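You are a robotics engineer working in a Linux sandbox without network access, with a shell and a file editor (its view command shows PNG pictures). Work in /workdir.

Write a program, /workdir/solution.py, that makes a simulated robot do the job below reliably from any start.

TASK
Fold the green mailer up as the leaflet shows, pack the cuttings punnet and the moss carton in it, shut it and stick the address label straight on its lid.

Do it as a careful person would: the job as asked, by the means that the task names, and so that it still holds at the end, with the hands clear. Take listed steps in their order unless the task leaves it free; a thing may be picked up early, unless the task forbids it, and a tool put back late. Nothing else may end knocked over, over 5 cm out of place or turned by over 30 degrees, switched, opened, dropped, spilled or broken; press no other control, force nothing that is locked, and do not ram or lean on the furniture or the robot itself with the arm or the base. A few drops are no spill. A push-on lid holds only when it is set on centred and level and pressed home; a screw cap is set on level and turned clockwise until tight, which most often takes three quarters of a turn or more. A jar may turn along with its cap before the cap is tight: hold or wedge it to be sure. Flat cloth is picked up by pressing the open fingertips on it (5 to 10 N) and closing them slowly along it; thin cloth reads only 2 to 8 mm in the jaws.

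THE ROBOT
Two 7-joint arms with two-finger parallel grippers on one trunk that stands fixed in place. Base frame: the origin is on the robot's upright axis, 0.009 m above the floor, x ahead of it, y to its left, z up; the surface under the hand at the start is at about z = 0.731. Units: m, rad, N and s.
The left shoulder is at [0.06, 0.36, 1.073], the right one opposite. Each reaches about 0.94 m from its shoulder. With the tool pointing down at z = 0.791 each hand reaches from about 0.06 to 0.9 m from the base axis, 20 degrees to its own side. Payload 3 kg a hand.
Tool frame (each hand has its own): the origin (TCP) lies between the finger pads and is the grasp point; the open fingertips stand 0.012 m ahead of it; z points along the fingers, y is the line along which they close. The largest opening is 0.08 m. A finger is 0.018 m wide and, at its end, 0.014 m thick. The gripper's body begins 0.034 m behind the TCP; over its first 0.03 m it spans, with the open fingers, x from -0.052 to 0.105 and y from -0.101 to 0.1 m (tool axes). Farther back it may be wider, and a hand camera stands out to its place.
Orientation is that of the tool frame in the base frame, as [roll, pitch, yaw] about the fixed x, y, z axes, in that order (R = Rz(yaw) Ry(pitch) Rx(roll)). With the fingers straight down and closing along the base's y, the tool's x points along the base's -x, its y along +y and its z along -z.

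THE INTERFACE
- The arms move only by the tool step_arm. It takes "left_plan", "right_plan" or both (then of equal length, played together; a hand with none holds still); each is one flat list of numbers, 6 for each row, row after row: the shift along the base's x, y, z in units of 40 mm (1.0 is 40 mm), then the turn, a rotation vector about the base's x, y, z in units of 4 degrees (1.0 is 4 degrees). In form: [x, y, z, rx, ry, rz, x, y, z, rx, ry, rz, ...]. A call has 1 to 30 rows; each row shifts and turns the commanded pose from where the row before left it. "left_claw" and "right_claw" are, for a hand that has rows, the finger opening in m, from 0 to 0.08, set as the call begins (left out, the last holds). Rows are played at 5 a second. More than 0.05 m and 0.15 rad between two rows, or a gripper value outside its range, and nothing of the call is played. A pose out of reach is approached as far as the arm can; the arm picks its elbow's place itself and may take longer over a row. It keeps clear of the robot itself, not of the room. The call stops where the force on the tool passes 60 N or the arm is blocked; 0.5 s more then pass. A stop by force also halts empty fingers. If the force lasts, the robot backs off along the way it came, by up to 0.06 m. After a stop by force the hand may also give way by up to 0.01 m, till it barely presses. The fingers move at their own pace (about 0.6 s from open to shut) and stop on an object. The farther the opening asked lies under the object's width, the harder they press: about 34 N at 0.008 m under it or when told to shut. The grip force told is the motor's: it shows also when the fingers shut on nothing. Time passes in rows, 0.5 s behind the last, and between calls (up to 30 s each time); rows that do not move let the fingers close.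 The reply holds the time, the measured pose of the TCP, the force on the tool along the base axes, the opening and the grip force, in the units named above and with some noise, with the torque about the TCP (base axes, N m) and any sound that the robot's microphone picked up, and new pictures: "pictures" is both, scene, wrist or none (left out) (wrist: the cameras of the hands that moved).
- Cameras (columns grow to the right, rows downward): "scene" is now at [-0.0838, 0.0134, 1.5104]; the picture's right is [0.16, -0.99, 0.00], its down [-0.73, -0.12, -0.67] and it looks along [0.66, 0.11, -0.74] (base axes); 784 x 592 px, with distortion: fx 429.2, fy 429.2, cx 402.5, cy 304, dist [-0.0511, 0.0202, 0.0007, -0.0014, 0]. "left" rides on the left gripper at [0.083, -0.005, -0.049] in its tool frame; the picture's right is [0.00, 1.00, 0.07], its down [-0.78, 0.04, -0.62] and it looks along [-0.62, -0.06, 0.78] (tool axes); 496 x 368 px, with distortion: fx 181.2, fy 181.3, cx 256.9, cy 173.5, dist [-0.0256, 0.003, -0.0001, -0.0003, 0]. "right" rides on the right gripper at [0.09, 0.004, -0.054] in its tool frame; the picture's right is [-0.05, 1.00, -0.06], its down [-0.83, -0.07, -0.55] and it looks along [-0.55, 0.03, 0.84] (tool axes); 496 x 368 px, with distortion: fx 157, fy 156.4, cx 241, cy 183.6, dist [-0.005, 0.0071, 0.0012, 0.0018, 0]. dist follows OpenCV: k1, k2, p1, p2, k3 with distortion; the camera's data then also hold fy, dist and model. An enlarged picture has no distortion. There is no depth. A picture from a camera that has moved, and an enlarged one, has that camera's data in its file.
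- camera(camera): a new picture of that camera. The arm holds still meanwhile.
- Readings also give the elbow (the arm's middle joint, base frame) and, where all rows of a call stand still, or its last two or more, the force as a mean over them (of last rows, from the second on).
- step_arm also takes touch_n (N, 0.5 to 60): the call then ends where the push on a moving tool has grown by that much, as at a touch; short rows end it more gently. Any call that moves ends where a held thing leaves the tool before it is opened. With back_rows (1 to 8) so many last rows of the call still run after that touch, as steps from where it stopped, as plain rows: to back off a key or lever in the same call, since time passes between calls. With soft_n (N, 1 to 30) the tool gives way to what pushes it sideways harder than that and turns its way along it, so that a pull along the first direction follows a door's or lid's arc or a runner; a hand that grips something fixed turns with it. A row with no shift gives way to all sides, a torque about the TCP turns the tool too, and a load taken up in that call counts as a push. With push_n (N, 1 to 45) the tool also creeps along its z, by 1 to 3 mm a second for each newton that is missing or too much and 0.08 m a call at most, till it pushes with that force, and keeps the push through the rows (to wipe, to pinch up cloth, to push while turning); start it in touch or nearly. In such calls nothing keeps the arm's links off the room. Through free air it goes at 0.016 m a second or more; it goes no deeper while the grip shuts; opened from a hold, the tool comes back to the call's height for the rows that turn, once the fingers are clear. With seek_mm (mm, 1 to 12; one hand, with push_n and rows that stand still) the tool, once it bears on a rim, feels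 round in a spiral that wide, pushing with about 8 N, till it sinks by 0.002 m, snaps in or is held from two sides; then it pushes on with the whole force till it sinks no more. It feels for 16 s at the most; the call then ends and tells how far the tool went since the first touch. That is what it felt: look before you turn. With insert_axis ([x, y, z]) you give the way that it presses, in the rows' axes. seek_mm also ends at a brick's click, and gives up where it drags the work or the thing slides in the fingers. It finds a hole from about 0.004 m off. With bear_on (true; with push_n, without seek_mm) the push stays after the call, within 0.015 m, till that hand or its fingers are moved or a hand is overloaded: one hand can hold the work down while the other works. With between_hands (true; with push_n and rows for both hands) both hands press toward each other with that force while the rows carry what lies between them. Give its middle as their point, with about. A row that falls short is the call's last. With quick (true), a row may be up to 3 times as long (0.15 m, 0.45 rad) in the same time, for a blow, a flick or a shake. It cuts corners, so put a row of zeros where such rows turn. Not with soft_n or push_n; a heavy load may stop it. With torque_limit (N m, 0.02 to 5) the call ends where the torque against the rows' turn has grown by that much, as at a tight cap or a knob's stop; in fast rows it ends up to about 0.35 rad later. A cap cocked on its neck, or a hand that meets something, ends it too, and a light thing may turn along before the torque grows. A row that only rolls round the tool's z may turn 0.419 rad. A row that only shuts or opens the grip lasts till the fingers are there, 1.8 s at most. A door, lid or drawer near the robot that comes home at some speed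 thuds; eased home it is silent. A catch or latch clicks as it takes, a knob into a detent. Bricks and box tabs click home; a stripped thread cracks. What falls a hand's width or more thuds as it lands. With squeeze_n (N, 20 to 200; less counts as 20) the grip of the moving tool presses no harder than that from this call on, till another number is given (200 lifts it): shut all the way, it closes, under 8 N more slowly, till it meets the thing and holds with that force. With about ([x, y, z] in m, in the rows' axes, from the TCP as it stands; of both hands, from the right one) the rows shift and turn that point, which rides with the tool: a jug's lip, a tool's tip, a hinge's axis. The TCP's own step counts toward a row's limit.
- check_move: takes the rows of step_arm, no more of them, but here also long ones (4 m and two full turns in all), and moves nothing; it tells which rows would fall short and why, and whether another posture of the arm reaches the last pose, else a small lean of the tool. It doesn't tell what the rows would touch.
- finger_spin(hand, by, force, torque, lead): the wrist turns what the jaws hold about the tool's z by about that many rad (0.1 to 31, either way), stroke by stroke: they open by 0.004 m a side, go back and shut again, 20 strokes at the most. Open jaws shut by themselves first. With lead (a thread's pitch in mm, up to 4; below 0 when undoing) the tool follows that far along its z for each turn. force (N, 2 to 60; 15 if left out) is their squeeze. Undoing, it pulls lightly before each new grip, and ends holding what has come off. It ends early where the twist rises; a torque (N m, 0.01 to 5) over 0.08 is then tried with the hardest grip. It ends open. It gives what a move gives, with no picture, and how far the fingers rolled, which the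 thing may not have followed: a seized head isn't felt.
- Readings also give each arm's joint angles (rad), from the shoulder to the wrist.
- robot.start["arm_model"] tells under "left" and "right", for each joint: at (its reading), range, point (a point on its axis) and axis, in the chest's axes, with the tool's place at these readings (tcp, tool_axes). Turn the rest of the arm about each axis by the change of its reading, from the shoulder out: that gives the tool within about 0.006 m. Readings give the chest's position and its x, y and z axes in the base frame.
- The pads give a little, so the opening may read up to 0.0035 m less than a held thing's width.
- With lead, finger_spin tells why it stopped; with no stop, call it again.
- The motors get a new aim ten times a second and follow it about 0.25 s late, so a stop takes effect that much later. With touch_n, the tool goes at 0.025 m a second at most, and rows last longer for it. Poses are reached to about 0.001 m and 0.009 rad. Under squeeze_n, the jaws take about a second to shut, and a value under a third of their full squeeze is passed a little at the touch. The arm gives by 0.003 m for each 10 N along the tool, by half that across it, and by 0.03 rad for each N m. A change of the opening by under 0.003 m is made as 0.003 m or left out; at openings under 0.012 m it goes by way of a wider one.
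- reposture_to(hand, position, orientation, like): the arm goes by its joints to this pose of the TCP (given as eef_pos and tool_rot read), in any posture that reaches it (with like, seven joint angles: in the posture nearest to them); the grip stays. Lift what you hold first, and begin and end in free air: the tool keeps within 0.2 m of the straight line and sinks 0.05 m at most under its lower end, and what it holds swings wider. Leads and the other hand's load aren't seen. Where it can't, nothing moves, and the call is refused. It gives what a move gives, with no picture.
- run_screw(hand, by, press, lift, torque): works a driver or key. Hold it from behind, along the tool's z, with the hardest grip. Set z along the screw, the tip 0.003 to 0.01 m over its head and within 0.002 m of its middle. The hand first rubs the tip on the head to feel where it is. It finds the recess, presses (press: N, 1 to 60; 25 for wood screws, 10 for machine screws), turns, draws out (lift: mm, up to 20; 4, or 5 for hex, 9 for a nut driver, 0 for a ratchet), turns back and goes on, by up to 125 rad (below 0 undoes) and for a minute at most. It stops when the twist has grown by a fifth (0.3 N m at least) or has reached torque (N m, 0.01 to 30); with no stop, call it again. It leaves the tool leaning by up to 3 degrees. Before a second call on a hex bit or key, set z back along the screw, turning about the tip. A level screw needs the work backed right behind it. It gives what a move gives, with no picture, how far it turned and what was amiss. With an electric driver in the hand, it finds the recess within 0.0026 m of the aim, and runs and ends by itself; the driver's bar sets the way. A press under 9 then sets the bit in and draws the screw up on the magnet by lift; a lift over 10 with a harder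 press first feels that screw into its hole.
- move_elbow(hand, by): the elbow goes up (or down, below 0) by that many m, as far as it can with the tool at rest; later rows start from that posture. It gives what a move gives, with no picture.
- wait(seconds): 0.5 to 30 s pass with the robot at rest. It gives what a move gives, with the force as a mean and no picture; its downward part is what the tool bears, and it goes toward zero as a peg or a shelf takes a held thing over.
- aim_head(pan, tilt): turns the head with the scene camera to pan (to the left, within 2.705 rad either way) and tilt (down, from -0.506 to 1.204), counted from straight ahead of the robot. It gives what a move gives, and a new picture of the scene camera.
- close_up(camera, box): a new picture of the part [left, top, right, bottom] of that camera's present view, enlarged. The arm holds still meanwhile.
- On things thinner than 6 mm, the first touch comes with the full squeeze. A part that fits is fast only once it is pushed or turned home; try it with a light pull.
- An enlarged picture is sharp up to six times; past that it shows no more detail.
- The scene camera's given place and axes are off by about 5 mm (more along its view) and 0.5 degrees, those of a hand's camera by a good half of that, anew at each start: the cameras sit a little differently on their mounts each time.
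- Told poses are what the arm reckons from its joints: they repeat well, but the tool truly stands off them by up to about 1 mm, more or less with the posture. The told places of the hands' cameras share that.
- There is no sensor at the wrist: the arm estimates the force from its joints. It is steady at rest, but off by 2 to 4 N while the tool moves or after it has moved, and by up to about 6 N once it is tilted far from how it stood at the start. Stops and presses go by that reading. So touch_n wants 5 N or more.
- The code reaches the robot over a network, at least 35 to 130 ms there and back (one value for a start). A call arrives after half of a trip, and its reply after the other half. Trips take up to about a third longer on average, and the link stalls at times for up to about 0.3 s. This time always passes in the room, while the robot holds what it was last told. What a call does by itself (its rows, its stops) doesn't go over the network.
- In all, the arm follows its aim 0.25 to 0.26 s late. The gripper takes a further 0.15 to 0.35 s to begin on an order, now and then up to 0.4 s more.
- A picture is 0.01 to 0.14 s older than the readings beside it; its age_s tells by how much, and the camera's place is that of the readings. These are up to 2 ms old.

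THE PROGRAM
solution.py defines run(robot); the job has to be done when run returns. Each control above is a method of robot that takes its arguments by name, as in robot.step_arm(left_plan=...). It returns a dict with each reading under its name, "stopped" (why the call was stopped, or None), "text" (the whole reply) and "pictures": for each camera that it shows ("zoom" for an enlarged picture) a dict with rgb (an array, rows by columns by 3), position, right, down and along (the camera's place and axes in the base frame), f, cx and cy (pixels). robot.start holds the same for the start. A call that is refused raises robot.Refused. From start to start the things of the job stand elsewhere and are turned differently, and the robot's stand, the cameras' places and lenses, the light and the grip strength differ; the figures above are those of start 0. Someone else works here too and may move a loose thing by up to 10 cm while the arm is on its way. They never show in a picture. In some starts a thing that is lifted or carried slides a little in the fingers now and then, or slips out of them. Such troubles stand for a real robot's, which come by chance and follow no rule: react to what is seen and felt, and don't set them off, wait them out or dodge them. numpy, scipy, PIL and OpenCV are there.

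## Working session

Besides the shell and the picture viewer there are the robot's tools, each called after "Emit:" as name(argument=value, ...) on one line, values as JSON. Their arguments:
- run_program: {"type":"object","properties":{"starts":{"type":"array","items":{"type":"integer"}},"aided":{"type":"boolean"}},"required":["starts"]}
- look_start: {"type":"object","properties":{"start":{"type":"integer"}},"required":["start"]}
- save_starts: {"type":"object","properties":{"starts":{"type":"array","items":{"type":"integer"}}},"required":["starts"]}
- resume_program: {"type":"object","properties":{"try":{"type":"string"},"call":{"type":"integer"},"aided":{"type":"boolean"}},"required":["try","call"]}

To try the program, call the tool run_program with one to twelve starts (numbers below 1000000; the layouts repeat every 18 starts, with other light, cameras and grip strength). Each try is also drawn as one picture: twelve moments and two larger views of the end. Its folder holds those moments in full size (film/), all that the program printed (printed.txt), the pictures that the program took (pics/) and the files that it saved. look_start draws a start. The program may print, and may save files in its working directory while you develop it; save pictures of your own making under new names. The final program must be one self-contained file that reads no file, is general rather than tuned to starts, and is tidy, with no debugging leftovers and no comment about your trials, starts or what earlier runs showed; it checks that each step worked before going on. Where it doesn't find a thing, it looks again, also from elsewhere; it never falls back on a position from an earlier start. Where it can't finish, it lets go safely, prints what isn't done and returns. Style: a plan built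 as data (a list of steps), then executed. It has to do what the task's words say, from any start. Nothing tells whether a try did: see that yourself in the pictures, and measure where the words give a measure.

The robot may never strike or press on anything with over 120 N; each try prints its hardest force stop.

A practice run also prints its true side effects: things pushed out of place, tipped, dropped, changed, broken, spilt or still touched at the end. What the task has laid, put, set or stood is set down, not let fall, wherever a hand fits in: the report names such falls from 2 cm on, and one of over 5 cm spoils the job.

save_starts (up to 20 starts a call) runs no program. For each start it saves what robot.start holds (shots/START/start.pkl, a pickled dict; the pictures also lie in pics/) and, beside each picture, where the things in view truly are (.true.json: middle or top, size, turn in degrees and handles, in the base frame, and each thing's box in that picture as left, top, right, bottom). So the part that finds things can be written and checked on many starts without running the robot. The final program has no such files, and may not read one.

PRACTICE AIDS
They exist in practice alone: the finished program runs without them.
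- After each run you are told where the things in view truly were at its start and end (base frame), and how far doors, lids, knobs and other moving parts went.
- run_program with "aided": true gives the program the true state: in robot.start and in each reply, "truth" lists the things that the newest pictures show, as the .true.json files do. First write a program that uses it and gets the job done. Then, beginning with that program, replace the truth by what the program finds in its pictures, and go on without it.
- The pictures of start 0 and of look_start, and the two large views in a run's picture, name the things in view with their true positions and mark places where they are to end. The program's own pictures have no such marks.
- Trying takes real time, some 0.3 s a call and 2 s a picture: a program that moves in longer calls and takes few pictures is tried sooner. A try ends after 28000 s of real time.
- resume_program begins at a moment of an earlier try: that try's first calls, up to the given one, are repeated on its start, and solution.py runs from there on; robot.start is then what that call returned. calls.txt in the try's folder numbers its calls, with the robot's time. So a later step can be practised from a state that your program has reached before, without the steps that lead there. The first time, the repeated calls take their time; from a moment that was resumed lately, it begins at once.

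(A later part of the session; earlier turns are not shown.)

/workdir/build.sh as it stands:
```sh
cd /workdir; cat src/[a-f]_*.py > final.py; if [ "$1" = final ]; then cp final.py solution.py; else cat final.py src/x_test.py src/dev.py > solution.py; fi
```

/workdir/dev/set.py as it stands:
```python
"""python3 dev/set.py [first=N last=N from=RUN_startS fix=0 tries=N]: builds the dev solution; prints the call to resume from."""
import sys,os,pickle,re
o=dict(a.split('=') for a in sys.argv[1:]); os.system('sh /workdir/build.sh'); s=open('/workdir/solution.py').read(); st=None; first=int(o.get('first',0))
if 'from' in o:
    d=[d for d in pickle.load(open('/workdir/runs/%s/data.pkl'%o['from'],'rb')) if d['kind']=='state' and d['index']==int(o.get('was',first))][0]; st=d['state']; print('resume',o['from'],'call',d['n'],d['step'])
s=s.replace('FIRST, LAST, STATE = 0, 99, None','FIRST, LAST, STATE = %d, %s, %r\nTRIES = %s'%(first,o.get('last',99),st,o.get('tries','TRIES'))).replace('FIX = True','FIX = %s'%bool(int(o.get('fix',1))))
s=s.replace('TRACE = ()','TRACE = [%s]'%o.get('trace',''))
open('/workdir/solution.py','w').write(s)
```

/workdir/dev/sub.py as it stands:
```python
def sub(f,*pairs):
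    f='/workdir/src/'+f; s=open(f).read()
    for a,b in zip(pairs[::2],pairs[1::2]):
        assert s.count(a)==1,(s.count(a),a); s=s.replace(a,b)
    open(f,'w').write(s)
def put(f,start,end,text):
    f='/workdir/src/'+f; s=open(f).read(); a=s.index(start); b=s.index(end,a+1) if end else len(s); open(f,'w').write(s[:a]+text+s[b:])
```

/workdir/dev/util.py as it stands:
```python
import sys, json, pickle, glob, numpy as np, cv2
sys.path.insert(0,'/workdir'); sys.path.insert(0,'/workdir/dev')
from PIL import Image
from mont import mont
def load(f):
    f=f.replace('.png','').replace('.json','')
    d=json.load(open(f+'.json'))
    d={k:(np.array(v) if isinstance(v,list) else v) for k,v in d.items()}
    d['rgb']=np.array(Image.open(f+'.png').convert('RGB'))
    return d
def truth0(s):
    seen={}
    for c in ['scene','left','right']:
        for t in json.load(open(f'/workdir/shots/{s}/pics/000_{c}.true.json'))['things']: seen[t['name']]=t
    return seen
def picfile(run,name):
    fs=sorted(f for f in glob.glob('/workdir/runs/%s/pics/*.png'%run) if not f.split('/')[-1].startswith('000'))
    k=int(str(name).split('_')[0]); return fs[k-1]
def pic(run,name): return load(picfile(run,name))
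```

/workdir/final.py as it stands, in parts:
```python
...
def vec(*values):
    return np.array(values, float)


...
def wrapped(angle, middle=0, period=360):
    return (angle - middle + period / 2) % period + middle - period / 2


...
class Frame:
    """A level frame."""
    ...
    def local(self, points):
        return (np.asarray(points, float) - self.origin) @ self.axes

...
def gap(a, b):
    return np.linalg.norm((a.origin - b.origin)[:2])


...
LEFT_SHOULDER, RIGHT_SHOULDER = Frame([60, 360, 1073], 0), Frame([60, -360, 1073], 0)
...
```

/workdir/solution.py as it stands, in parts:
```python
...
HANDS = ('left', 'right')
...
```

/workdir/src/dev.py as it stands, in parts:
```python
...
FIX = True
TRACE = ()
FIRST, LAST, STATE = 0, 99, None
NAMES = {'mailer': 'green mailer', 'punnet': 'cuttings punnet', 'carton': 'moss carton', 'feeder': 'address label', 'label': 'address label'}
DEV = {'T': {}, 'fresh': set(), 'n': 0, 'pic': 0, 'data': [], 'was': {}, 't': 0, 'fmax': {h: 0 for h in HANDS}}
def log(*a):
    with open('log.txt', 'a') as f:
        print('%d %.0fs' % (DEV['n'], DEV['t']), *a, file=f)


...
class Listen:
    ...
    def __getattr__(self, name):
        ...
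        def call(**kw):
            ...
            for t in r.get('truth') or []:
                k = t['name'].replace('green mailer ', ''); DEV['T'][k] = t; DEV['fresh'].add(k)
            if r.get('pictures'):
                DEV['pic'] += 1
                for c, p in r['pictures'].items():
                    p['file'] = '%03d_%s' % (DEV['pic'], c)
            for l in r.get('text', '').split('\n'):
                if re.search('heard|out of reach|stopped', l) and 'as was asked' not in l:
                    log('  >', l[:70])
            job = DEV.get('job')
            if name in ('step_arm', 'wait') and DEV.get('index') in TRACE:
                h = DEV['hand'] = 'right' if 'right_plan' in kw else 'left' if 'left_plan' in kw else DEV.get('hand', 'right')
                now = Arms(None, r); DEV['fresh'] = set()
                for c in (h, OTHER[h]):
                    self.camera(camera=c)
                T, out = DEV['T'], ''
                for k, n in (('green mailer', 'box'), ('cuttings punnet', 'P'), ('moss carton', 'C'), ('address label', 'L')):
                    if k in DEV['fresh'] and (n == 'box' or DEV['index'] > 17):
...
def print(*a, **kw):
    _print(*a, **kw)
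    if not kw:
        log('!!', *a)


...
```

```bash
cd /workdir; python3 dev/m.py 047_start14 116,117,120,121 2 1; cat dev/m.py
```

```text
['472_right.png', '495_scene.png', '505_right.png', '508_right.png']
"""python3 dev/m.py RUN_startS k1,k2,... [cols scale]: montage of the k-th pictures of a run -> /tmp/m.png"""
import sys; sys.path.insert(0,'/workdir/dev')
from util import *
fs=[picfile(sys.argv[1],k) for k in sys.argv[2].split(',')]; print([f.split('/')[-1] for f in fs])
ims=[cv2.resize(np.array(Image.open(f).convert('RGB')),(640,480),interpolation=cv2.INTER_CUBIC) for f in fs]
mont(ims,'/tmp/m.png',int(sys.argv[3]) if len(sys.argv)>3 else min(3,len(fs)),float(sys.argv[4]) if len(sys.argv)>4 else 0.8)
```

View /tmp/m.png

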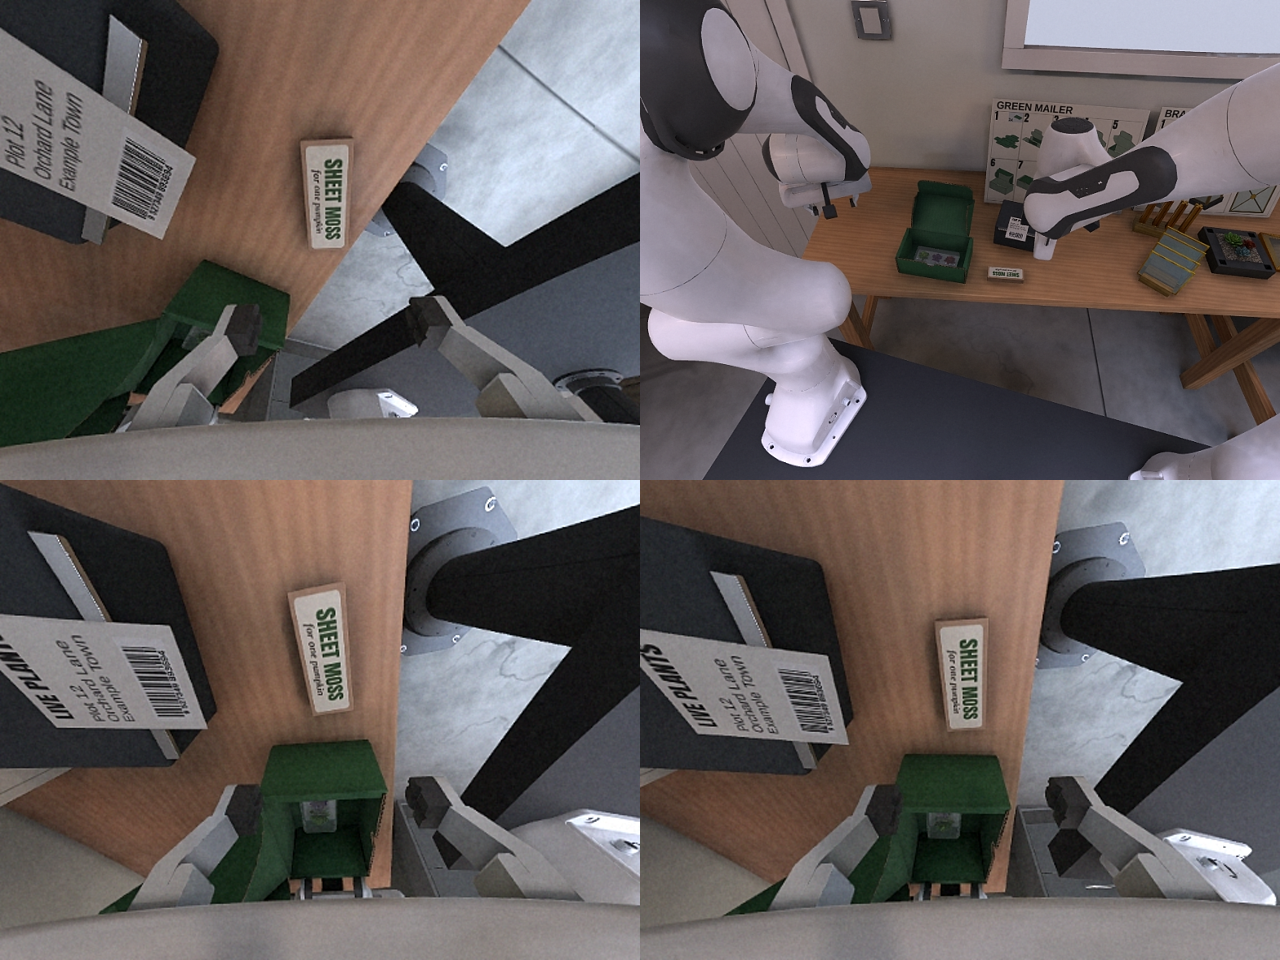

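```bash
cd /workdir; TR="right wing" python3 dev/dry.py 4 | cut -c1-170; python3 - <<'E'
import pickle,numpy as np
for r in ('047_start22','046_start4'):
    for d in pickle.load(open('runs/%s/data.pkl'%r,'rb')):
        if d['kind']=='state' and d['index'] in(15,): s=d['state']; print(r,s['box'],s['station'],s['packing'],s['table'],s['places']['feeder'], np.hypot(s['box'][0][0]-60,s['box'][0][1]+360))
E
grep -h -B1 -A4 "left the tool" runs/047_start{9,16}/log.txt | grep -A5 thud | cut -c1-130; cat dev/dryall.sh; sed -n 80,100p dev/dry.py
```

```text
    r [ 50 -52  56] [0.7 0.  0.7] cam-79 [ 0.6  1.1  0.5  1.4  0.5  0.3 -1.4] (0.637, 2)  
    r [ 78 -52  92] [0.7 0.  0.7] cam-79 [ 0.6  1.   0.6  1.6  0.5  0.3 -1.4] (0.65, 2)  
    r [250 -52 162] [ 0. -0.  1.] cam-79 [ 0.9  0.5 -0.   1.8  0.   0.8 -0.9] (0.825, 2)  
    r [250   0 162] [0. 0. 1.] cam-79 [ 0.8  0.6 -0.   1.6  0.   0.9 -0.9] (1.096, 2)  
    l [-250   53  162] [ 0. -0.  1.] cam-115 [-0.3  0.2 -0.3  2.3  0.1  0.6  0.5] (0.692, 4)  
    l [-250    0  162] [ 0. -0.  1.] cam-139 [-0.4  0.1 -0.3  2.5  0.   0.6  0.1] (0.528, 4)  
    l [-125   -8   61] [-1.   0.   0.2] cam-79 [-0.7  0.7 -0.1  2.1  1.   1.6  0.2] (0.583, 4)  
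    l [-103   -8   61] [-1.   0.   0.2] cam-79 [-0.6  0.7 -0.1  2.2  1.   1.6  0.2] (0.879, 4)  
    l [-109   -8   83] [-1.   0.   0.2] cam-79 [-0.6  0.6 -0.1  2.2  1.   1.6  0.3] (0.859, 4)  
    l [-95  -8  83] [-1.   0.   0.2] cam-79 [-0.6  0.6 -0.1  2.2  1.   1.6  0.3] (0.834, 4)  
    l [-95  -8  69] [-1.   0.   0.2] cam-79 [-0.6  0.6 -0.1  2.2  1.   1.6  0.2] (0.837, 4)  
    r [250   0 162] [0. 0. 1.] cam-79 [ 0.8  0.6 -0.   1.6  0.   0.9 -1. ] (1.096, 2)  
    r [250   0 162] [-0. -0.  1.] cam161 [ 1.1  0.7 -0.4  1.6  0.3  0.9  1. ] (1.069, 2)  
    r [161 109 116] [0.9 0.  0.4] cam101 [0.6 1.1 0.1 1.1 1.4 0.9 1. ] (0.618, 2)  
    r [133 109 104] [0.9 0.  0.4] cam101 [0.7 1.2 0.1 1.  1.4 0.9 1.1] (0.53, 2)  
    r [ 76  53 103] [1.  0.  0.2] cam101 [0.7 1.2 0.2 1.1 1.6 0.9 0.9] (0.549, 2)  
    r [ 69  44 102] [1.  0.  0.2] cam101 [0.7 1.2 0.2 1.1 1.7 0.9 0.8] (0.562, 2)  
    r [ 64  47 102] [1.  0.  0.2] cam101 [0.7 1.2 0.2 1.1 1.6 0.9 0.9] (0.54, 2)  
    r [ 60  51 102] [1.  0.  0.2] cam101 [0.7 1.2 0.2 1.  1.6 0.9 0.9] (0.519, 2)  
    r [ 67  45 102] [1.  0.  0.2] cam101 [0.7 1.2 0.2 1.1 1.7 0.9 0.8] (0.556, 2)  
    r [ 76  53 103] [1.  0.  0.2] cam101 [0.7 1.2 0.2 1.1 1.7 0.9 0.9] (0.553, 2)  
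    r [125  53 113] [1.  0.  0.2] cam101 [0.6 1.  0.2 1.3 1.7 0.9 0.8] (0.582, 2)  
4 station 280,64,-2 (867) pack +140 (765) 802s 384 calls
  make room at the carton: feeder(4,block)
047_start22 ([493.89, 399.79, 743.21], 289.16) ([478.73, 392.76, 743.2], -78.6) ([506.41, 255.52, 743.2], -78.6) ([350.43, 655.17, 743.2], -76.6) ([689.11, 113.15, 743.2], -51.6) 874.9522136665522
046_start4 ([494.2, 403.84, 743.01], 282.69) ([478.18, 395.48, 743.0], -78.4) ([505.32, 263.24, 743.0], -78.4) ([350.13, 652.58, 743.0], -76.4) ([690.81, 115.96, 743.0], -50.4) 878.6245987906325
428 731s   > heard: thud
428 731s   > stopped in row 13 (right hand): the held thing left the tool; the comm
429 732s !! Could not pack the punnet: stopped in row 13 (right hand): the held thing left the tool; the commanded pose is now the
446 761s   look 115 0.80 d=0.8,-1.4,0.2 
454 774s   find punnet 118_right 0.72 [-0.  1.] 2
457 776s   find punnet 119_right 0.72 [-0.  1.] 2
python3 /workdir/dev/dry.py ${1:-all} 2>&1 | grep -v "slide" | sed 's/ x1[0-9][0-9]//; s/ rep[lr]*//; s/^\([0-9]*\) station.*/L\1/' | grep -v ':$' | sed 's/ the / /; s/ and back walls//' | cut -c1-140 | tr '\n' ' ' | sed 's/  */ /g'; echo
        w=[f'{h[0]}{v}' for h,v in r.marg.items() if v[0]<.06]+[f'near{r.near}']*(r.near[0]<.012)+[f'feeder{r.fd}']*(r.fd[0]<12)+[f'wall{r.wall}']*(r.wall[0]<15)+['rep'+''.join(r.rep)]*bool(r.rep)+['x%.0f'%r.trunk]*int(r.trunk<170)+['%.0fs cpu'%(time.time()-t0)]*(time.time()-t0>8)
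        if w: out.append('  %s: %s'%(st.name,' '.join(w).replace("'",'').replace(', ',',')))
    return '%d station %.0f,%.0f,%.0f (%.0f) pack +%.0f (%.0f) %.0fs %d calls\n'%(n,*r.tb.local(job.station.origin)[:2],job.station.yaw-r.tb.yaw,gap(job.station,RIGHT_SHOULDER),gap(job.station,job.packing),gap(job.packing,RIGHT_SHOULDER),r.t,r.calls)+'\n'.join(l for l in out if len(sys.argv)>2 or 'slide ' not in l)
if __name__=='__main__':
    for o in Pool(2,maxtasksperchild=1).imap(one,eval('[%s]'%sys.argv[1]) if sys.argv[1]!='all' else range(18)): print(o.rstrip())
```

```bash
cd /workdir; python3 - <<'E'
import sys; sys.path.insert(0,'dev')
from sub import *
sub('dev.py',"""                    log('  >', l[:70])
""","""                    log('  >', l[:300 if 'reach' in l else 70])
            if DEV.get('index') in JOINTS and name in ('step_arm', 'reposture_to'):
                log('  q', name[:4], *[np.round(r[h + '_joint angles'], 2) for h in HANDS if h + '_plan' in kw or kw.get('hand') == h])
""","TRACE = ()\n","TRACE = ()\nJOINTS = ()\n")
s=open('/workdir/dev/set.py').read().replace("open('/workdir/solution.py','w')","s=s.replace('JOINTS = ()','JOINTS = [%s]'%o.get('joints',''))\nopen('/workdir/solution.py','w')")
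open('/workdir/dev/set.py','w').write(s)
E
python3 dev/set.py first=15 last=15 from=047_start22 fix=0 tries=1 joints=15,-1
```

```text
resume 047_start22 call 337 fold the right wing
```

Emit:
resume_program(try="047_start22", call=337, aided=true)

```text
start 22: the program ran to its end; ended at 609 s after 29 calls; force stops 0; side effects: none; picture: runs/048_start22/film.png
truly, at the start (base frame, m): green mailer middle [0.574, 0.393, 0.744], turned -55.0 degrees; cuttings punnet middle [0.711, -0.023, 0.754], turned -146.0 degrees; green mailer inside top [0.578, 0.396, 0.746], turned -55.0 degrees; moss carton middle [0.586, 0.096, 0.751], turned 122.0 degrees; address label middle [0.687, 0.115, 0.818], turned -53.0 degrees; green mailer left front ear middle [0.446, 0.434, 0.744], turned to -0.0 degrees (shut 90.0, open 0.0); clear pane middle [0.642, -0.272, 0.795], turned -75.0 degrees; green mailer front wall middle [0.507, 0.346, 0.744], turned to 0.0 degrees (shut 90.0, open 0.0); clear pane middle [0.675, -0.263, 0.795], turned -75.0 degrees; green mailer left outer wall middle [0.505, 0.492, 0.744], turned to -0.0 degrees (shut 90.0, open 0.0); green mailer left wall top middle [0.485, 0.52, 0.744], turned to -0.0 degrees (shut 90.0, open 0.0); label feeder middle [0.723, 0.142, 0.78], turned -53.0 degrees; clear pane middle [0.711, -0.253, 0.795], turned -75.0 degrees; green mailer left inner wall middle [0.466, 0.548, 0.744], turned to -0.0 degrees (shut 90.0, open 0.0); clear pane middle [0.741, -0.245, 0.795], turned -75.0 degrees; pane holder middle [0.693, -0.258, 0.754], turned -75.0 degrees
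truly, at the end (base frame, m): green mailer middle [0.496, 0.395, 0.744], turned -71.0 degrees; cuttings punnet middle [0.711, -0.023, 0.754], turned -146.0 degrees; green mailer inside top [0.499, 0.396, 0.746], turned -71.0 degrees; moss carton middle [0.549, 0.06, 0.751], turned 127.0 degrees; address label middle [0.687, 0.115, 0.818], turned -53.0 degrees; label feeder middle [0.723, 0.142, 0.78], turned -53.0 degrees; green mailer right lid wing middle [0.577, 0.317, 0.857], turned to 0.0 degrees (shut 90.0, open 0.0); green mailer tuck flap middle [0.545, 0.412, 0.935], turned to 0.8 degrees (shut 90.0, open 0.0); green mailer right wall top middle [0.523, 0.314, 0.807], turned to 90.8 degrees (shut 90.0, open 0.0); green mailer right outer wall middle [0.524, 0.311, 0.776], turned to 89.6 degrees (shut 90.0, open 0.0); green mailer right inner wall middle [0.522, 0.318, 0.776], turned to 88.6 degrees (shut 90.0, open 0.0); green mailer right front ear middle [0.496, 0.305, 0.774], turned to 89.4 degrees (shut 90.0, open 0.0); green mailer lid middle [0.545, 0.411, 0.857], turned to -0.6 degrees (shut 90.0, open 0.0); green mailer left lid wing middle [0.499, 0.474, 0.857], turned to 97.9 degrees (shut 90.0, open 0.0); green mailer back wall middle [0.544, 0.411, 0.776], turned to 90.1 degrees (shut 90.0, open 0.0); mailer leaflet middle [0.924, 0.066, 0.884], turned -76.0 degrees
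truly, parts that move: green mailer left front ear turns from 90 (shut) to 0 (open) degrees: -0 at the start, -12.1 to 159.8 on the way, 89.5 at the end; green mailer front wall turns from 90 (shut) to 0 (open) degrees: 0 at the start, 0 to 142.3 on the way, 89.9 at the end; green mailer left outer wall turns from 90 (shut) to 0 (open) degrees: -0 at the start, -2 to 90.4 on the way, 89.6 at the end; green mailer left wall top turns from 90 (shut) to 0 (open) degrees: -0 at the start, -0.4 to 98.8 on the way, 94.9 at the end; green mailer left inner wall turns from 90 (shut) to 0 (open) degrees: -0 at the start, -0 to 110.2 on the way, 84.4 at the end; green mailer left back ear turns from 90 (shut) to 0 (open) degrees: 0 at the start, -23.3 to 148.9 on the way, 89.4 at the end; light switch rocker turns from -7 (shut) to 7 (open) degrees: 7 at the start, 7 to 7 on the way, 7 at the end; green mailer back wall turns from 90 (shut) to 0 (open) degrees: -0 at the start, -0 to 146.3 on the way, 90.1 at the end
Could not fold the right wing: a pose is out of reach for the right hand
The right hand is hindered: a pose is out of reach for the right hand
The right hand is hindered: a pose is out of reach for the right hand
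Not done: fold the right wing, draw the box near, fold the tuck flap, pack the punnet, pack the carton, shut the lid, set the box clear, stick the label on, press the label down.
```

```bash
cd /workdir; cat runs/048_start22/log.txt | cut -c1-330; python3 - <<'E'
import pickle
st=pickle.load(open('shots/4/start.pkl','rb'))
for j in st['arm_model']['right']['joints'] if 'joints' in st['arm_model']['right'] else st['arm_model']['right']: print(j)
E
grep -n "class Arm" -A42 dev/sim.py
```

```text
1 562s STEP 15 fold the right wing | before: 0 0
2 563s   q step [ 0.47  1.23  0.74  1.32  0.    0.42 -1.24]
3 565s   q step [ 0.38  1.12  0.77  1.46  0.01  0.41 -1.24]
4 567s   q step [ 0.5   0.65  0.39  1.62 -0.29  0.92 -0.91]
5 568s   q step [ 0.53  0.8   0.37  1.36 -0.3   1.04 -0.96]
6 571s   q step [-0.54  0.11 -0.09  2.42  0.01  0.61  0.5 ]
7 572s   q step [-0.56 -0.02 -0.11  2.58 -0.01  0.57  0.2 ]
10 572s   look 001 0.74 d=0.4,-1.3,0.0 fw=90 bw=87? lfe=90 lbe=86? low=90 lwt=92 liw=88 llw=98 rfe=89 rbe=89 row=90 rwt=91 riw=89 
11 577s   q step [-0.81  0.64 -0.    2.22  1.05  1.5   0.26]
12 578s   q step [-0.78  0.62  0.02  2.26  1.09  1.46  0.26]
13 579s   q step [-0.79  0.56  0.01  2.28  1.08  1.49  0.28]
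14 580s   q step [-0.77  0.55  0.03  2.3   1.1   1.47  0.28]
15 582s   q step [-0.77  0.59  0.03  2.28  1.11  1.47  0.26]
16 583s   q step [ 0.52  0.79  0.37  1.37 -0.3   1.03 -0.97]
17 587s   q step [ 0.78  0.75  0.    1.38 -0.01  1.01  0.99]
20 587s   look 004 0.76 d=0.9,-1.2,0.1 
21 591s   > right hand out of reach, approached as far as the arm can: row 14 (row 14: the arm is stretched; short by 0.025 m and 0.0 rad)
21 591s   q step [0.52 1.52 0.44 0.43 0.82 1.11 1.38]
21 591s !! Could not fold the right wing: a pose is out of reach for the right hand
22 593s   q step [0.36 1.3  0.51 0.81 0.82 1.04 1.27]
23 594s   q step [-0.82  0.57 -0.02  2.25  1.03  1.54  0.29]
24 597s   > right hand out of reach, approached as far as the arm can: row 5 (row 5: the arm is stretched; short by 0.003 m and 0.07 rad)
24 597s   q step [0.52 1.42 0.37 0.38 0.42 1.27 1.48]
24 597s !! The right hand is hindered: a pose is out of reach for the right hand
25 600s   q step [-0.58 -0.04 -0.08  2.61 -0.01  0.57  0.48]
26 604s   q step [-0.51 -0.01 -0.14  2.58 -0.    0.58 -1.89]
27 605s   > right hand out of reach, approached as far as the arm can: row 1 (row 1: the arm is stretched; short by 0.011 m and 0.07 rad)
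27 605s   q step [0.51 1.35 0.36 0.47 0.36 1.26 1.48]
27 605s !! The right hand is hindered: a pose is out of reach for the right hand
28 606s   q step [-0.51 -0.24 -0.15  2.49 -0.04  0.89 -1.86]
29 609s   q step [-0.51 -0.37  0.3   2.31  0.11  1.19 -0.26]
29 609s !! Not done: fold the right wing, draw the box near, fold the tuck flap, pack the punnet, pack the carton, shut the lid, set the box clear, stick the label on, press the label down.
29 609s END
at
range
point
axis
slides
tcp
tool_axes
41:class Arm:
42-    def __init__(s,m,chest):
43-        s.q0=A(m['at']); s.q=s.q0.copy(); s.rg=A(m['range']); s.pt=A(m['point'])+chest; s.ax=A(m['axis']); s.ax/=np.linalg.norm(s.ax,axis=1)[:,None]
44-        s.tcp=A(m['tcp'])+chest; s.R0=Rot.from_matrix(A(m['tool_axes']).T).as_matrix()
45-    def fk(s,q):
46-        R=np.eye(3); t=np.zeros(3); ps=[];ax=[]
47-        for i in range(7):
48-            ps.append(R@s.pt[i]+t); ax.append(R@s.ax[i]); Q=rod(s.ax[i],q[i]-s.q0[i]); t=t+R@(s.pt[i]-Q@s.pt[i]); R=R@Q
49-        return R@s.tcp+t,R@s.R0,A(ps),A(ax)
50-    def ik(s,p,R,n=12):
51-        q=s.q
52-        for it in range(n):
53-            a,B,ps,ax=s.fk(q); e=np.r_[p-a,.3*Rot.from_matrix(R@B.T).as_rotvec()]
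54-            if it>1 and np.abs(e).max()<3e-4: break
55-            J=np.vstack([np.cross(ax,a-ps).T,.3*ax.T])
56-            lo,hi=q-s.rg[:,0],s.rg[:,1]-q
57-            g=np.clip(.3-lo,0,1)-np.clip(.3-hi,0,1); g[2]-=.02*q[2]
58-            Ji=J.T@np.linalg.inv(J@J.T+1e-4*np.eye(6)); dq=Ji@e+(g-Ji@J@g)*(.5 if it<n-4 else 0)
59-            q=np.clip(q+dq*min(1,.25/np.abs(dq).max()),*s.rg.T)
60-        s.q=q; return np.abs(e).max()
61-    def caps(s):
62-        a,B,ps,ax=s.fk(s.q); z=B[:,2]; u=ax[4]*np.sign(ax[4]@(ps[3]-ps[4])); n=ax[5]; W=ps[4]
63-        return {'column':(ps[1]-[0,0,.333],ps[1]-[0,0,.05],.065),'shoulder':(ps[1]-.06*ax[1],ps[1]+.06*ax[1],.065),'upper':(ps[1],ps[3],.06),'elbow':(ps[3]-.06*ax[3],ps[3]+.06*ax[3],.06),'fore':(W+.36*u,W+.21*u,.06),'side+':(W+.075*n+.14*u,W+.085*n,.04),'side-':(W-.075*n+.14*u,W-.085*n,.04),'w6':(W,a-.207*z,.052),'wrist':(a-.14*z,a-.25*z,.045),'pilot':(a-.128*z,a-.128*z+.06*B[:,0],.03),'body':(a-.066*z-.072*B[:,1],a-.066*z+.072*B[:,1],.033),'cam':(a-.06*z-.04*B[:,0],a-.06*z+.088*B[:,0],.02)}
64-class Refused(Exception): pass
65-class Sim:
66-    Refused=Refused
67-    def __init__(s,start=1,pose=None,edge=75,mu=.85,muc=.35,verbose=True):
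68-        st=pickle.load(open(f'/workdir/shots/{start}/start.pkl','rb')); T=truth0(start); s.T=T; s.verbose=verbose
69-        m=T['green mailer']; z=s.z=m['foot_top_z'][0]; pose=pose or (*m['centre'][:2],m['yaw']); RB=Rot.from_euler('z',pose[2],degrees=True).as_matrix()
70-        s.mesh={}
71-        def geom(n,pts,extra): s.mesh[n]=A(pts,float)/1000; return f'<geom name="{n}" type="mesh" mesh="{n}" {extra}/>'
72-        def body(k):
73-            par,h,o,poly,L=P[k]
74-            g=geom(k,[(x-h[0],y-h[1],t) for x,y in poly for t in(-1.5,1.5)],f'density="170" friction="{muc}"')+''.join(body(c) for c in P if P[c][0]==k)
75-            if not par: return f'<body name="base" pos="{pose[0]} {pose[1]} {z+.0015}" quat="{S(quat(RB))}"><freejoint/>{g}</body>'
76-            return f'<body name="{k}" pos="{S((A(h)-P[par][1])/1000)} 0"><joint name="{k}" axis="{o[1]} {-o[0]} 0" range="-3.1 {1.75 if k[1:] in("wt","iw") else 3.1}" armature="2e-5" solimpfriction=".9995 .9999 .001" solreffriction=".002 1" damping="{L*3e-5}" frictionloss="{L*2e-5}"/>{g}</body>'
77-        def box(n,c,sz,R,extra,free=''): return f'<body name="{n}" pos="{S(c)}" quat="{S(quat(R))}">{free}'+geom(n,[A([a,b,c_])*sz*500 for a in(-1,1) for b in(-1,1) for c_ in(-1,1)],extra)+'</body>'
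78-        w=body('base')
79-        w+=f'<geom name="table" type="box" size=".7 .25 .0125" pos="{S(A([*pose[:2],z-.0125])+RB@[.35,.25-edge/1000,0])}" quat="{S(quat(RB))}" friction=".28" priority="1"/>'
80-        for n in('label feeder','cuttings punnet','moss carton'):
81-            if n in T: t=T[n]; w+=box(n.split()[1],t['centre'],A(t['size']),Rot.from_euler('z',t['yaw'],degrees=True).as_matrix(),'mass=".04" friction=".35"','' if 'feeder' in n else '<freejoint/>')
82-        eq=act=ten=''; s.aim={}
83-        for h in HANDS:
```

```bash
cd /workdir; cat > dev/drift.py <<'E'
import pickle,numpy as np,glob,sys
sys.path.insert(0,'/workdir')
from final import *
for r in sorted(sum((glob.glob('/workdir/runs/%s_*/data.pkl'%a) for a in sys.argv[1:]),[])):
    o=''
    for d in pickle.load(open(r,'rb')):
        if d['kind']=='state' and d['index'] in(7,9,12,13,14,15,16,17,20):
            s=d['state']; st=Frame(*s['station' if d['index']<17 else 'packing']); b=Frame(*s['box']); o+=' %d:%d,%d,%d'%(d['index'],*st.local(b.origin)[:2].round(),round(wrapped(b.yaw-st.yaw)))
            if d['index']==7: o='(%.0f %.0f)'%(gap(st,RIGHT_SHOULDER),Frame(*s['table']).local(st.origin)[1])+o
    print(r.split('/')[-2][4:],o)
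E
python3 dev/drift.py 046 047
```

```text
start0 (749 76) 7:-3,17,2 9:-4,23,3 12:-6,23,2 13:-7,26,3 14:-7,26,3 15:-7,26,2 16:-5,25,2 17:-12,29,2 20:-13,29,1
start2 (850 72) 7:1,13,4 9:2,14,6 12:1,15,6 13:1,14,6 14:0,15,6 15:0,15,5 16:3,16,6 17:-15,30,6 20:-13,32,6
start3 (714 76) 7:0,9,2 9:-1,15,3 12:-4,15,3 13:-5,18,3 14:-6,19,2 15:-5,18,2 16:-3,21,2 17:-11,19,2 20:-9,24,3
start4 (863 64) 7:-2,13,1 9:-3,17,3 12:-5,18,2 13:-5,18,2 14:-6,17,1 15:-5,17,1 16:-3,17,1 17:-11,19,1 20:-6,23,2
start5 (760 76) 7:-2,23,2 9:-5,30,3 12:-7,30,2 13:-7,27,2 14:-7,27,2 15:-6,26,2 16:-5,27,1 17:-11,28,2 20:-11,28,2
start6 (741 80) 7:1,20,2 9:1,28,3 12:0,29,2 13:-1,29,2 14:-2,31,2 15:-2,30,1 16:1,30,2 17:-13,33,2 20:-12,33,2
start10 (727 76) 7:2,20,5 9:2,23,8 12:0,24,7 13:-1,24,7 14:-2,24,7 15:-2,25,7 16:0,26,7 17:-14,29,7 20:-9,29,7
start11 (704 76) 7:2,14,4 9:1,18,6 12:-1,17,5 13:-2,20,5 14:-2,22,4 15:-3,23,4 16:-1,21,4 17:-21,21,4 20:-20,24,3
start12 (722 76) 7:0,11,1 9:0,16,2 12:-2,16,2 13:-4,22,2 14:-5,22,1 15:-2,21,2 16:-2,22,1 17:-12,22,0 20:-10,22,0
start13 (691 76) 7:1,16,0 9:0,20,2 12:-2,20,1 13:-3,18,2 14:-3,20,2 15:-3,21,2 16:-2,20,1 17:-7,20,1 20:-7,21,1
start14 (805 100) 7:-1,10,1 9:-5,16,2 12:-7,16,2 13:-9,14,2 14:-9,15,2 15:-10,14,2 16:-9,15,2 17:-11,21,2
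start15 (769 96) 7:-2,14,1 9:-3,24,1 12:-4,24,0 13:-4,23,0 14:-4,24,-1 15:-4,23,-1 16:-2,23,-1 17:-10,21,-1 20:-6,22,0
start16 (673 76) 7:-1,14,2 9:-2,20,3 12:-3,19,3 13:-4,20,3 14:-4,22,3 15:-4,21,3 16:-3,21,2 17:-3,21,2 20:3,23,2
start17 (663 76) 7:2,14,4 9:0,16,6 12:-1,14,5 13:-2,14,6 14:-1,13,5 15:0,12,5 16:2,13,5 17:2,13,5 20:4,12,4
start22 (861 64) 7:0,16,5 9:-2,20,8 12:-3,18,7 13:-4,15,8 14:-4,16,8 15:-4,16,8
start7 (772 76) 7:-4,13,1 9:-5,18,2 12:-8,15,2 13:-8,12,2 14:-9,9,2 15:-9,8,2 16:-10,9,1 17:-13,5,1 20:-17,1,-1
start8 (813 76) 7:-2,18,3 9:-2,23,6 12:-4,23,5 13:-3,21,5 14:-2,21,5 15:-3,21,5 16:-3,20,4 17:-13,31,4 20:-16,32,4
start9 (632 80) 7:1,12,3 9:1,16,5 12:0,15,4 13:-2,16,4 14:-2,18,4 15:-2,19,4 16:1,21,4 17:1,21,4 20:9,24,6
```

```bash
cd /workdir; for s in 7 13 10; do echo == $s; sed -n '/STEP 6/,/STEP 7/p' runs/047_start$s/log.txt | cut -c1-150; done; sed -n '/STEP 2 /,/STEP 3/p' runs/047_start10/log.txt | cut -c1-150; python3 - <<'E'
import pickle,numpy as np,sys
sys.path.insert(0,'/workdir')
from final import *
for s in (7,13,15,16,10,9,12,11):
    D=pickle.load(open('runs/047_start%d/data.pkl'%s,'rb')); st=Frame(*[d for d in D if d['kind']=='state' and d['index']==6][0]['state']['station'])
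    print(s,[(*st.local(1000*vec(*d['T']['green mailer']['centre']))[:2].round().astype(int).tolist(),round(wrapped(d['T']['green mailer']['yaw']-st.yaw)),d['T']['green mailer']['tilt']) for d in D if d['kind']=='look' and 'crease' in d['step']])
E
```

```text
== 7
64 85s STEP 6 crease the front and back walls | before: 4 2
74 98s   look 028 0.86 d=0.4,0.1,0.3 
82 115s   look 031 0.76 d=0.8,-1.2,-0.0 fw=29 
89 122s   look 034 0.79 d=1.0,-0.7,0.2 
105 155s   look 037 0.68 d=-0.4,2.5,-0.0 tilt17 fw=37(54) bw=25(9) rwt=-7 riw=8 
105 155s !! Could not crease the front and back walls: the back wall stands at 9 degrees
125 190s   look 040 0.85 d=0.8,-1.0,0.1 rwt=0? riw=1 
136 204s   look 043 0.86 d=0.3,0.1,0.2 
136 204s STEP 7 raise the back wall | before: 25 29
== 13
64 82s STEP 6 crease the front and back walls | before: 3 2
74 95s   look 028 0.85 d=0.1,0.1,0.4 
82 110s   look 031 0.75 d=-0.3,-1.0,-0.5 fw=34 
89 116s   look 034 0.77 d=0.7,0.3,-0.4 
105 146s   look 037 0.66 d=-0.1,2.6,-0.0 tilt17 fw=38(64) bw=26(10) rwt=-7 riw=9 
105 146s !! Could not crease the front and back walls: the back wall stands at 10 degrees
125 179s   look 040 0.85 d=0.6,0.4,0.2 rwt=0? riw=0? 
136 194s   look 043 0.87 d=0.3,0.3,0.1 
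136 194s STEP 7 raise the back wall | before: 24 31
== 10
117 142s STEP 6 crease the front and back walls | before: 3 3
127 154s   look 044 0.82 d=-0.4,-0.4,-0.4 
129 160s   > stopped in row 10 (left hand): the force on the tool passed its limit 
129 160s !! Could not crease the front and back walls: stopped in row 10 (left hand): the force on the tool passed its limit at 60 N (the readings are
150 197s   look 047 0.80 d=0.1,-0.5,0.4 fw=10 
158 212s   look 050 0.74 d=-0.3,-0.6,-0.3 fw=31 
165 219s   look 053 0.76 d=0.2,-0.0,-0.2 
181 252s   look 056 0.86 d=0.1,0.7,-0.1 fw=39 bw=26 
181 252s STEP 7 raise the back wall | before: 31 21
18 24s STEP 2 make room at the punnet | before: 0 0
21 34s   find punnet 009_right 0.77 [-0.  5.] 0
23 40s !! Could not make room at the punnet: the right hand felt nothing under it
33 53s   find punnet 010_right 0.77 [0. 5.] 0
36 56s   find punnet 011_right 0.71 [-2.  6.] 0
45 66s   find punnet 012_right 0.70 [-1.  5.] 0
45 66s STEP 3 make room at the carton | before: 3 8
7 [(0, 2, 1, 0), (-1, 7, 2, 0), (-1, 6, 2, 0), (-3, 15, 2, 17), (-3, 13, 1, 0), (-4, 13, 1, 0)]
13 [(1, 7, 1, 0), (1, 11, 1, 0), (2, 11, 1, 0), (2, 18, 2, 17), (2, 16, 1, 0), (1, 16, 1, 0)]
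15 [(1, 2, 0, 0), (0, 8, 1, 0), (0, 7, 1, 0), (-1, 14, 1, 17), (-1, 12, 1, 0), (-1, 14, 1, 0)]
16 [(-1, 5, 1, 0), (-1, 9, 1, 0), (-1, 9, 1, 0), (0, 16, 2, 17), (0, 13, 2, 0), (0, 14, 2, 0)]
10 [(2, 4, 0, 0), (2, 10, 2, 0), (1, 14, 2, 0), (1, 14, 2, 0), (2, 21, 5, 0)]
9 [(-1, 3, -1, 0), (0, 6, 0, 0), (0, 6, 0, 0), (2, 11, 3, 0)]
12 [(2, 3, 0, 0), (2, 8, 1, 0), (2, 8, 1, 0), (2, 10, 1, 0)]
11 [(3, 3, 1, 0), (3, 7, 2, 0), (3, 8, 2, 0), (3, 13, 4, 0)]
```

```bash
cd /workdir; python3 dev/set.py first=6 last=6 from=047_start10 fix=0 tries=2 joints=6; python3 dev/m.py 047_start10 9,44,47 3 0.8
```

```text
resume 047_start10 call 117 crease the front and back walls
['025_right.png', '144_scene.png', '171_scene.png']
```

Emit:
resume_program(try="047_start10", call=117, aided=true)

```text
start 10: the program ran to its end; ended at 217 s after 46 calls; force stops 0; side effects: none; picture: runs/049_start10/film.png
truly, at the start (base frame, m): green mailer middle [0.5, 0.23, 0.735], turned -94.0 degrees; cuttings punnet middle [0.517, -0.144, 0.745], turned -30.0 degrees; green mailer inside top [0.504, 0.23, 0.737], turned -94.0 degrees; moss carton middle [0.69, -0.217, 0.742], turned 16.0 degrees; address label middle [0.58, -0.035, 0.809], turned -79.0 degrees; green mailer left outer wall middle [0.508, 0.35, 0.735], turned to -0.0 degrees (shut 90.0, open 0.0); green mailer left wall top middle [0.51, 0.385, 0.735], turned to -0.0 degrees (shut 90.0, open 0.0); green mailer left back ear middle [0.588, 0.332, 0.735], turned to 0.0 degrees (shut 90.0, open 0.0); green mailer left inner wall middle [0.512, 0.418, 0.735], turned to -0.0 degrees (shut 90.0, open 0.0); green mailer left front ear middle [0.425, 0.343, 0.735], turned to -0.0 degrees (shut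 90.0, open 0.0); green mailer back wall middle [0.583, 0.225, 0.735], turned to -0.0 degrees (shut 90.0, open 0.0); green mailer left lid wing middle [0.67, 0.319, 0.735], turned to 0.0 degrees (shut 90.0, open 0.0); green mailer front wall middle [0.417, 0.235, 0.735], turned to 0.0 degrees (shut 90.0, open 0.0); green mailer lid middle [0.664, 0.219, 0.735], turned to -0.0 degrees (shut 90.0, open 0.0); light switch rocker middle [0.798, 0.425, 1.187], turned to 7.0 degrees (shut -7.0, open 7.0); label feeder middle [0.624, -0.026, 0.771], turned -79.0 degrees
truly, at the end (base frame, m): green mailer middle [0.424, 0.274, 0.736], turned -81.0 degrees; cuttings punnet middle [0.583, -0.164, 0.745], turned -44.0 degrees; green mailer inside top [0.428, 0.275, 0.737], turned -81.0 degrees; moss carton middle [0.69, -0.217, 0.742], turned 16.0 degrees; address label middle [0.58, -0.035, 0.809], turned -79.0 degrees; light switch rocker middle [0.798, 0.425, 1.187], turned to 7.0 degrees (shut -7.0, open 7.0); clear pane middle [0.539, -0.453, 0.788], turned -62.0 degrees; clear pane middle [0.571, -0.437, 0.788], turned -62.0 degrees; clear pane middle [0.605, -0.418, 0.788], turned -62.0 degrees; green mailer left lid wing middle [0.562, 0.397, 0.779], turned to 0.2 degrees (shut 90.0, open 0.0); clear pane middle [0.633, -0.403, 0.788], turned -62.0 degrees; green mailer tuck flap middle [0.648, 0.31, 0.809], turned to -0.0 degrees (shut 90.0, open 0.0); green mailer left back ear middle [0.485, 0.393, 0.747], turned to 0.1 degrees (shut 90.0, open 0.0); green mailer lid middle [0.578, 0.299, 0.779], turned to 0.3 degrees (shut 90.0, open 0.0); pane holder middle [0.588, -0.427, 0.746], turned -62.0 degrees; green mailer left wall top middle [0.399, 0.427, 0.736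], turned to 0.2 degrees (shut 90.0, open 0.0)
truly, parts that move: green mailer left outer wall turns from 90 (shut) to 0 (open) degrees: -0 at the start, -0 to 2.4 on the way, 0.7 at the end; green mailer left wall top turns from 90 (shut) to 0 (open) degrees: -0 at the start, -0 to 0.2 on the way, 0.2 at the end; green mailer left back ear turns from 90 (shut) to 0 (open) degrees: 0 at the start, 0 to 0.1 on the way, 0.1 at the end; green mailer left inner wall turns from 90 (shut) to 0 (open) degrees: -0 at the start, -0 to -0 on the way, 0 at the end; green mailer left front ear turns from 90 (shut) to 0 (open) degrees: -0 at the start, -0 to -0 on the way, 0 at the end; green mailer back wall turns from 90 (shut) to 0 (open) degrees: -0 at the start, -0 to 56.4 on the way, 22.5 at the end; green mailer left lid wing turns from 90 (shut) to 0 (open) degrees: 0 at the start, 0 to 0.2 on the way, 0.2 at the end; green mailer front wall turns from 90 (shut) to 0 (open) degrees: 0 at the start, 0 to 69.2 on the way, 37.5 at the end
The mailer is folded, packed, shut and labelled.
```

View /tmp/m.png

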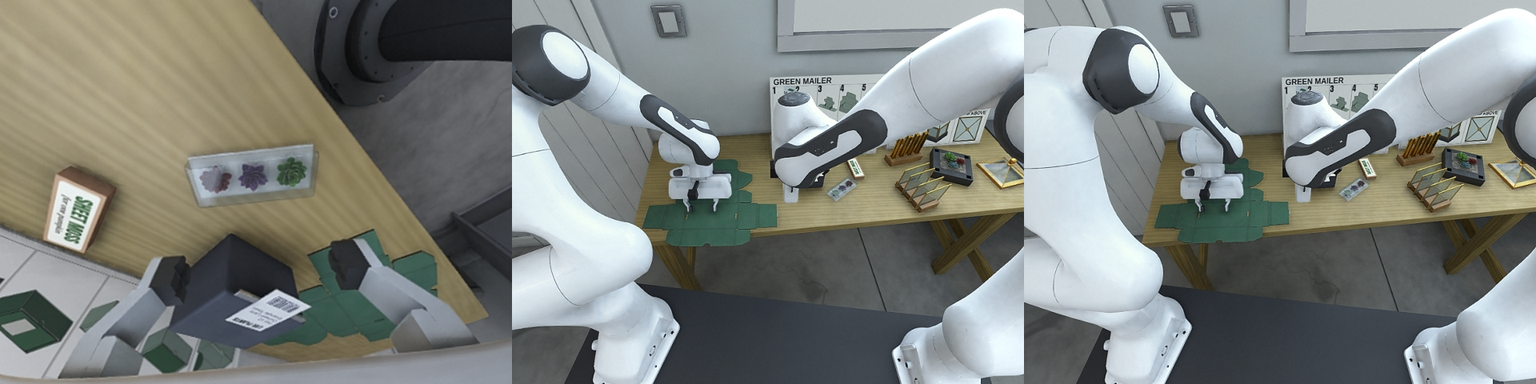

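```bash
cd /workdir; cat runs/049_start10/log.txt | cut -c1-130 | head -34; TR="crease" python3 dev/dry.py 10 | cut -c1-150 | head -22; sed -n '19,25p;126,131p' runs/047_start10/calls.txt
```

```text
1 144s STEP 6 crease the front and back walls | before: 0 0
2 145s   q step [-0.7  -0.21  0.26  2.84  0.12  0.5  -1.99]
3 148s   q step [-0.92 -0.23  0.51  2.84  0.22  0.51 -0.49]
4 149s   q step [-0.65  0.55  0.69  2.31 -0.24  1.09  0.4 ]
5 150s   q step [-0.6   0.64  0.63  2.28 -0.29  1.02  0.42]
6 152s   q step [-0.59  0.66  0.61  2.27 -0.3   1.02  0.42]
7 153s   q step [ 0.29  0.29  0.5   2.23 -0.22  0.67 -0.76]
8 155s   q step [ 0.29  0.3   0.5   2.22 -0.23  0.66 -0.76]
11 155s   look 001 0.82 d=-0.4,-0.4,-0.4 
12 158s   q step [ 1.23  0.76 -0.17  2.07 -0.99 -0.04  0.4 ]
13 162s   q step [ 1.02  0.65 -0.01  2.05 -0.92  0.09  0.19]
15 169s   q step [ 1.24  0.7  -0.16  2.1  -0.99  0.    0.39]
16 170s   q step [ 1.12  0.56 -0.02  2.17 -0.92  0.1   0.27]
19 170s   look 004 0.78 d=-0.5,-0.5,-0.5 fw=29 
20 173s   q step [-0.62  0.61  0.66  2.2  -0.25  1.13  0.4 ]
21 174s   q step [-0.58  0.67  0.63  2.06 -0.26  1.2   0.4 ]
22 175s   q step [-0.55  0.74  0.58  2.04 -0.29  1.15  0.41]
23 176s   q step [-0.54  0.76  0.57  2.03 -0.3   1.14  0.41]
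26 176s   look 007 0.78 d=0.7,-0.1,-0.4 
27 179s   q step [ 1.18  0.67 -0.13  2.1  -1.   -0.    0.34]
28 184s   q step [ 0.78  0.55  0.16  1.97 -0.76  0.23 -0.15]
30 192s   q step [ 1.14  0.56 -0.09  2.14 -1.    0.07  0.31]
31 193s   q step [ 1.02  0.43  0.05  2.21 -0.88  0.16  0.16]
32 195s   q step [-0.55  0.73  0.61  1.94 -0.27  1.26  0.4 ]
33 198s   q step [-1.    0.08  0.61  2.51 -0.09  0.56 -0.16]
34 200s   q step [-1.   -0.23  0.6   2.83  0.26  0.52 -0.5 ]
35 202s   q step [ 0.41  0.07  0.51  2.52 -0.05  0.56 -0.79]
36 203s   q step [ 0.36  0.31  0.41  2.19 -0.19  0.68 -0.81]
37 205s   q step [ 0.23  0.65  0.6   2.17  0.07  0.19 -1.1 ]
38 206s   q step [ 0.29  0.78  0.53  2.12  0.03  0.11 -1.11]
39 208s   q step [ 0.3   0.8   0.52  2.11  0.03  0.1  -1.11]
42 208s   look 010 0.86 d=-0.2,0.3,-0.1 fw=38 bw=22 
43 210s   q step [-0.94 -0.55  0.48  2.72  0.31  0.94 -0.56]
44 212s   q step [-0.88 -0.43  0.63  2.29  0.26  1.21 -0.39]
    l [-250    0  162] [ 0. -0.  1.] cam95 [-0.2 -0.1 -0.3  2.8 -0.1  0.5 -1.9] (0.271, 4)  
    l [-250    0  162] [0. 0. 1.] cam-175 [-0.3 -0.1 -0.1  2.8 -0.   0.5 -0.3] (0.27, 4)  
    l [-34  22  58] [0.  0.6 0.8] cam-175 [-0.1  0.5  0.2  2.3  0.   1.1  0.1] (0.316, 4)  
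    l [-34  22  24] [0.  0.6 0.8] cam-175 [-0.1  0.6  0.2  2.2  0.   1.   0.1] (0.79, 4)  
    l [-34  22  10] [0.  0.6 0.8] cam-175 [-0.1  0.6  0.1  2.2  0.   1.   0.1] (0.809, 4)  
    r [250   0 162] [-0.  0.  1.] cam-85 [ 0.3  0.3  0.5  2.2 -0.3  0.7 -0.7] (0.819, 4)  
    r [250   0 162] [-0.  0.  1.] cam-85 [ 0.3  0.3  0.5  2.2 -0.3  0.7 -0.7] (0.818, 4)  
    r [  70 -140   -7] [ 0.3 -0.2  0.9] cam-81 [ 1.2  0.8 -0.2  2.  -1.  -0.   0.5] (0.537, 6)  
    r [ 70 -78  49] [ 0.3 -0.3  0.9] cam-81 [ 1.   0.7 -0.   2.  -1.   0.1  0.3] (0.548, 6)  
    r [  70 -144   15] [ 0.3 -0.3  0.9] cam-81 [ 1.2  0.7 -0.2  2.1 -1.1 -0.   0.5] (0.568, 6)  
    r [  70 -144   65] [ 0.3 -0.3  0.9] cam-81 [ 1.1  0.6 -0.   2.1 -1.   0.1  0.4] (0.618, 6)  
    l [-34  48  48] [0.  0.6 0.8] cam-175 [-0.1  0.5  0.1  2.2  0.   1.1  0.1] (0.815, 4)  
    l [-34  85  58] [0.  0.6 0.8] cam-175 [-0.1  0.6  0.1  2.   0.   1.2  0.1] (1.018, 4)  
    l [-34  85  24] [0.  0.6 0.8] cam-175 [-0.1  0.7  0.1  2.   0.   1.1  0.1] (1.025, 4)  
    l [-34  85  10] [0.  0.6 0.8] cam-175 [-0.1  0.7  0.1  2.   0.   1.1  0.1] (1.028, 2)  
    r [  70 -127   36] [ 0.3 -0.3  0.9] cam-81 [ 1.1  0.7 -0.1  2.1 -1.1  0.   0.5] (0.622, 6)  
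    r [ 70   6 141] [ 0.3 -0.4  0.9] cam-80 [ 0.8  0.6  0.2  1.9 -0.8  0.2 -0. ] (0.624, 6) (0.024, 'side-/body') 
    r [  70 -115   80] [ 0.3 -0.3  0.9] cam-80 [ 1.1  0.6 -0.   2.1 -1.   0.1  0.4] (0.689, 6) (0.024, 'side-/body') 
    r [  70 -115  130] [ 0.3 -0.3  0.9] cam-80 [ 1.   0.4  0.1  2.2 -0.9  0.2  0.2] (0.731, 6)  
    l [-34 111  48] [0.  0.6 0.8] cam-175 [-0.1  0.7  0.1  1.9  0.   1.2  0.1] (1.04, 2)  
    l [-250  104  162] [0. 0. 1.] cam-175 [-0.3  0.1 -0.   2.4  0.   0.6 -0.3] (0.589, 4)  
    l [-250    0  162] [0. 0. 1.] cam-175 [-0.4 -0.1 -0.1  2.8 -0.   0.5 -0.3] (0.27, 4)  
19 31.1 s step_arm
20 34.5 s step_arm
21 34.5 s camera
22 37.0 s step_arm
23 39.6 s step_arm
24 41.2 s step_arm
25 42.4 s step_arm
126 154.6 s camera
127 154.7 s camera
128 158.1 s step_arm
129 160.5 s step_arm
130 162.1 s step_arm
131 163.7 s step_arm
```

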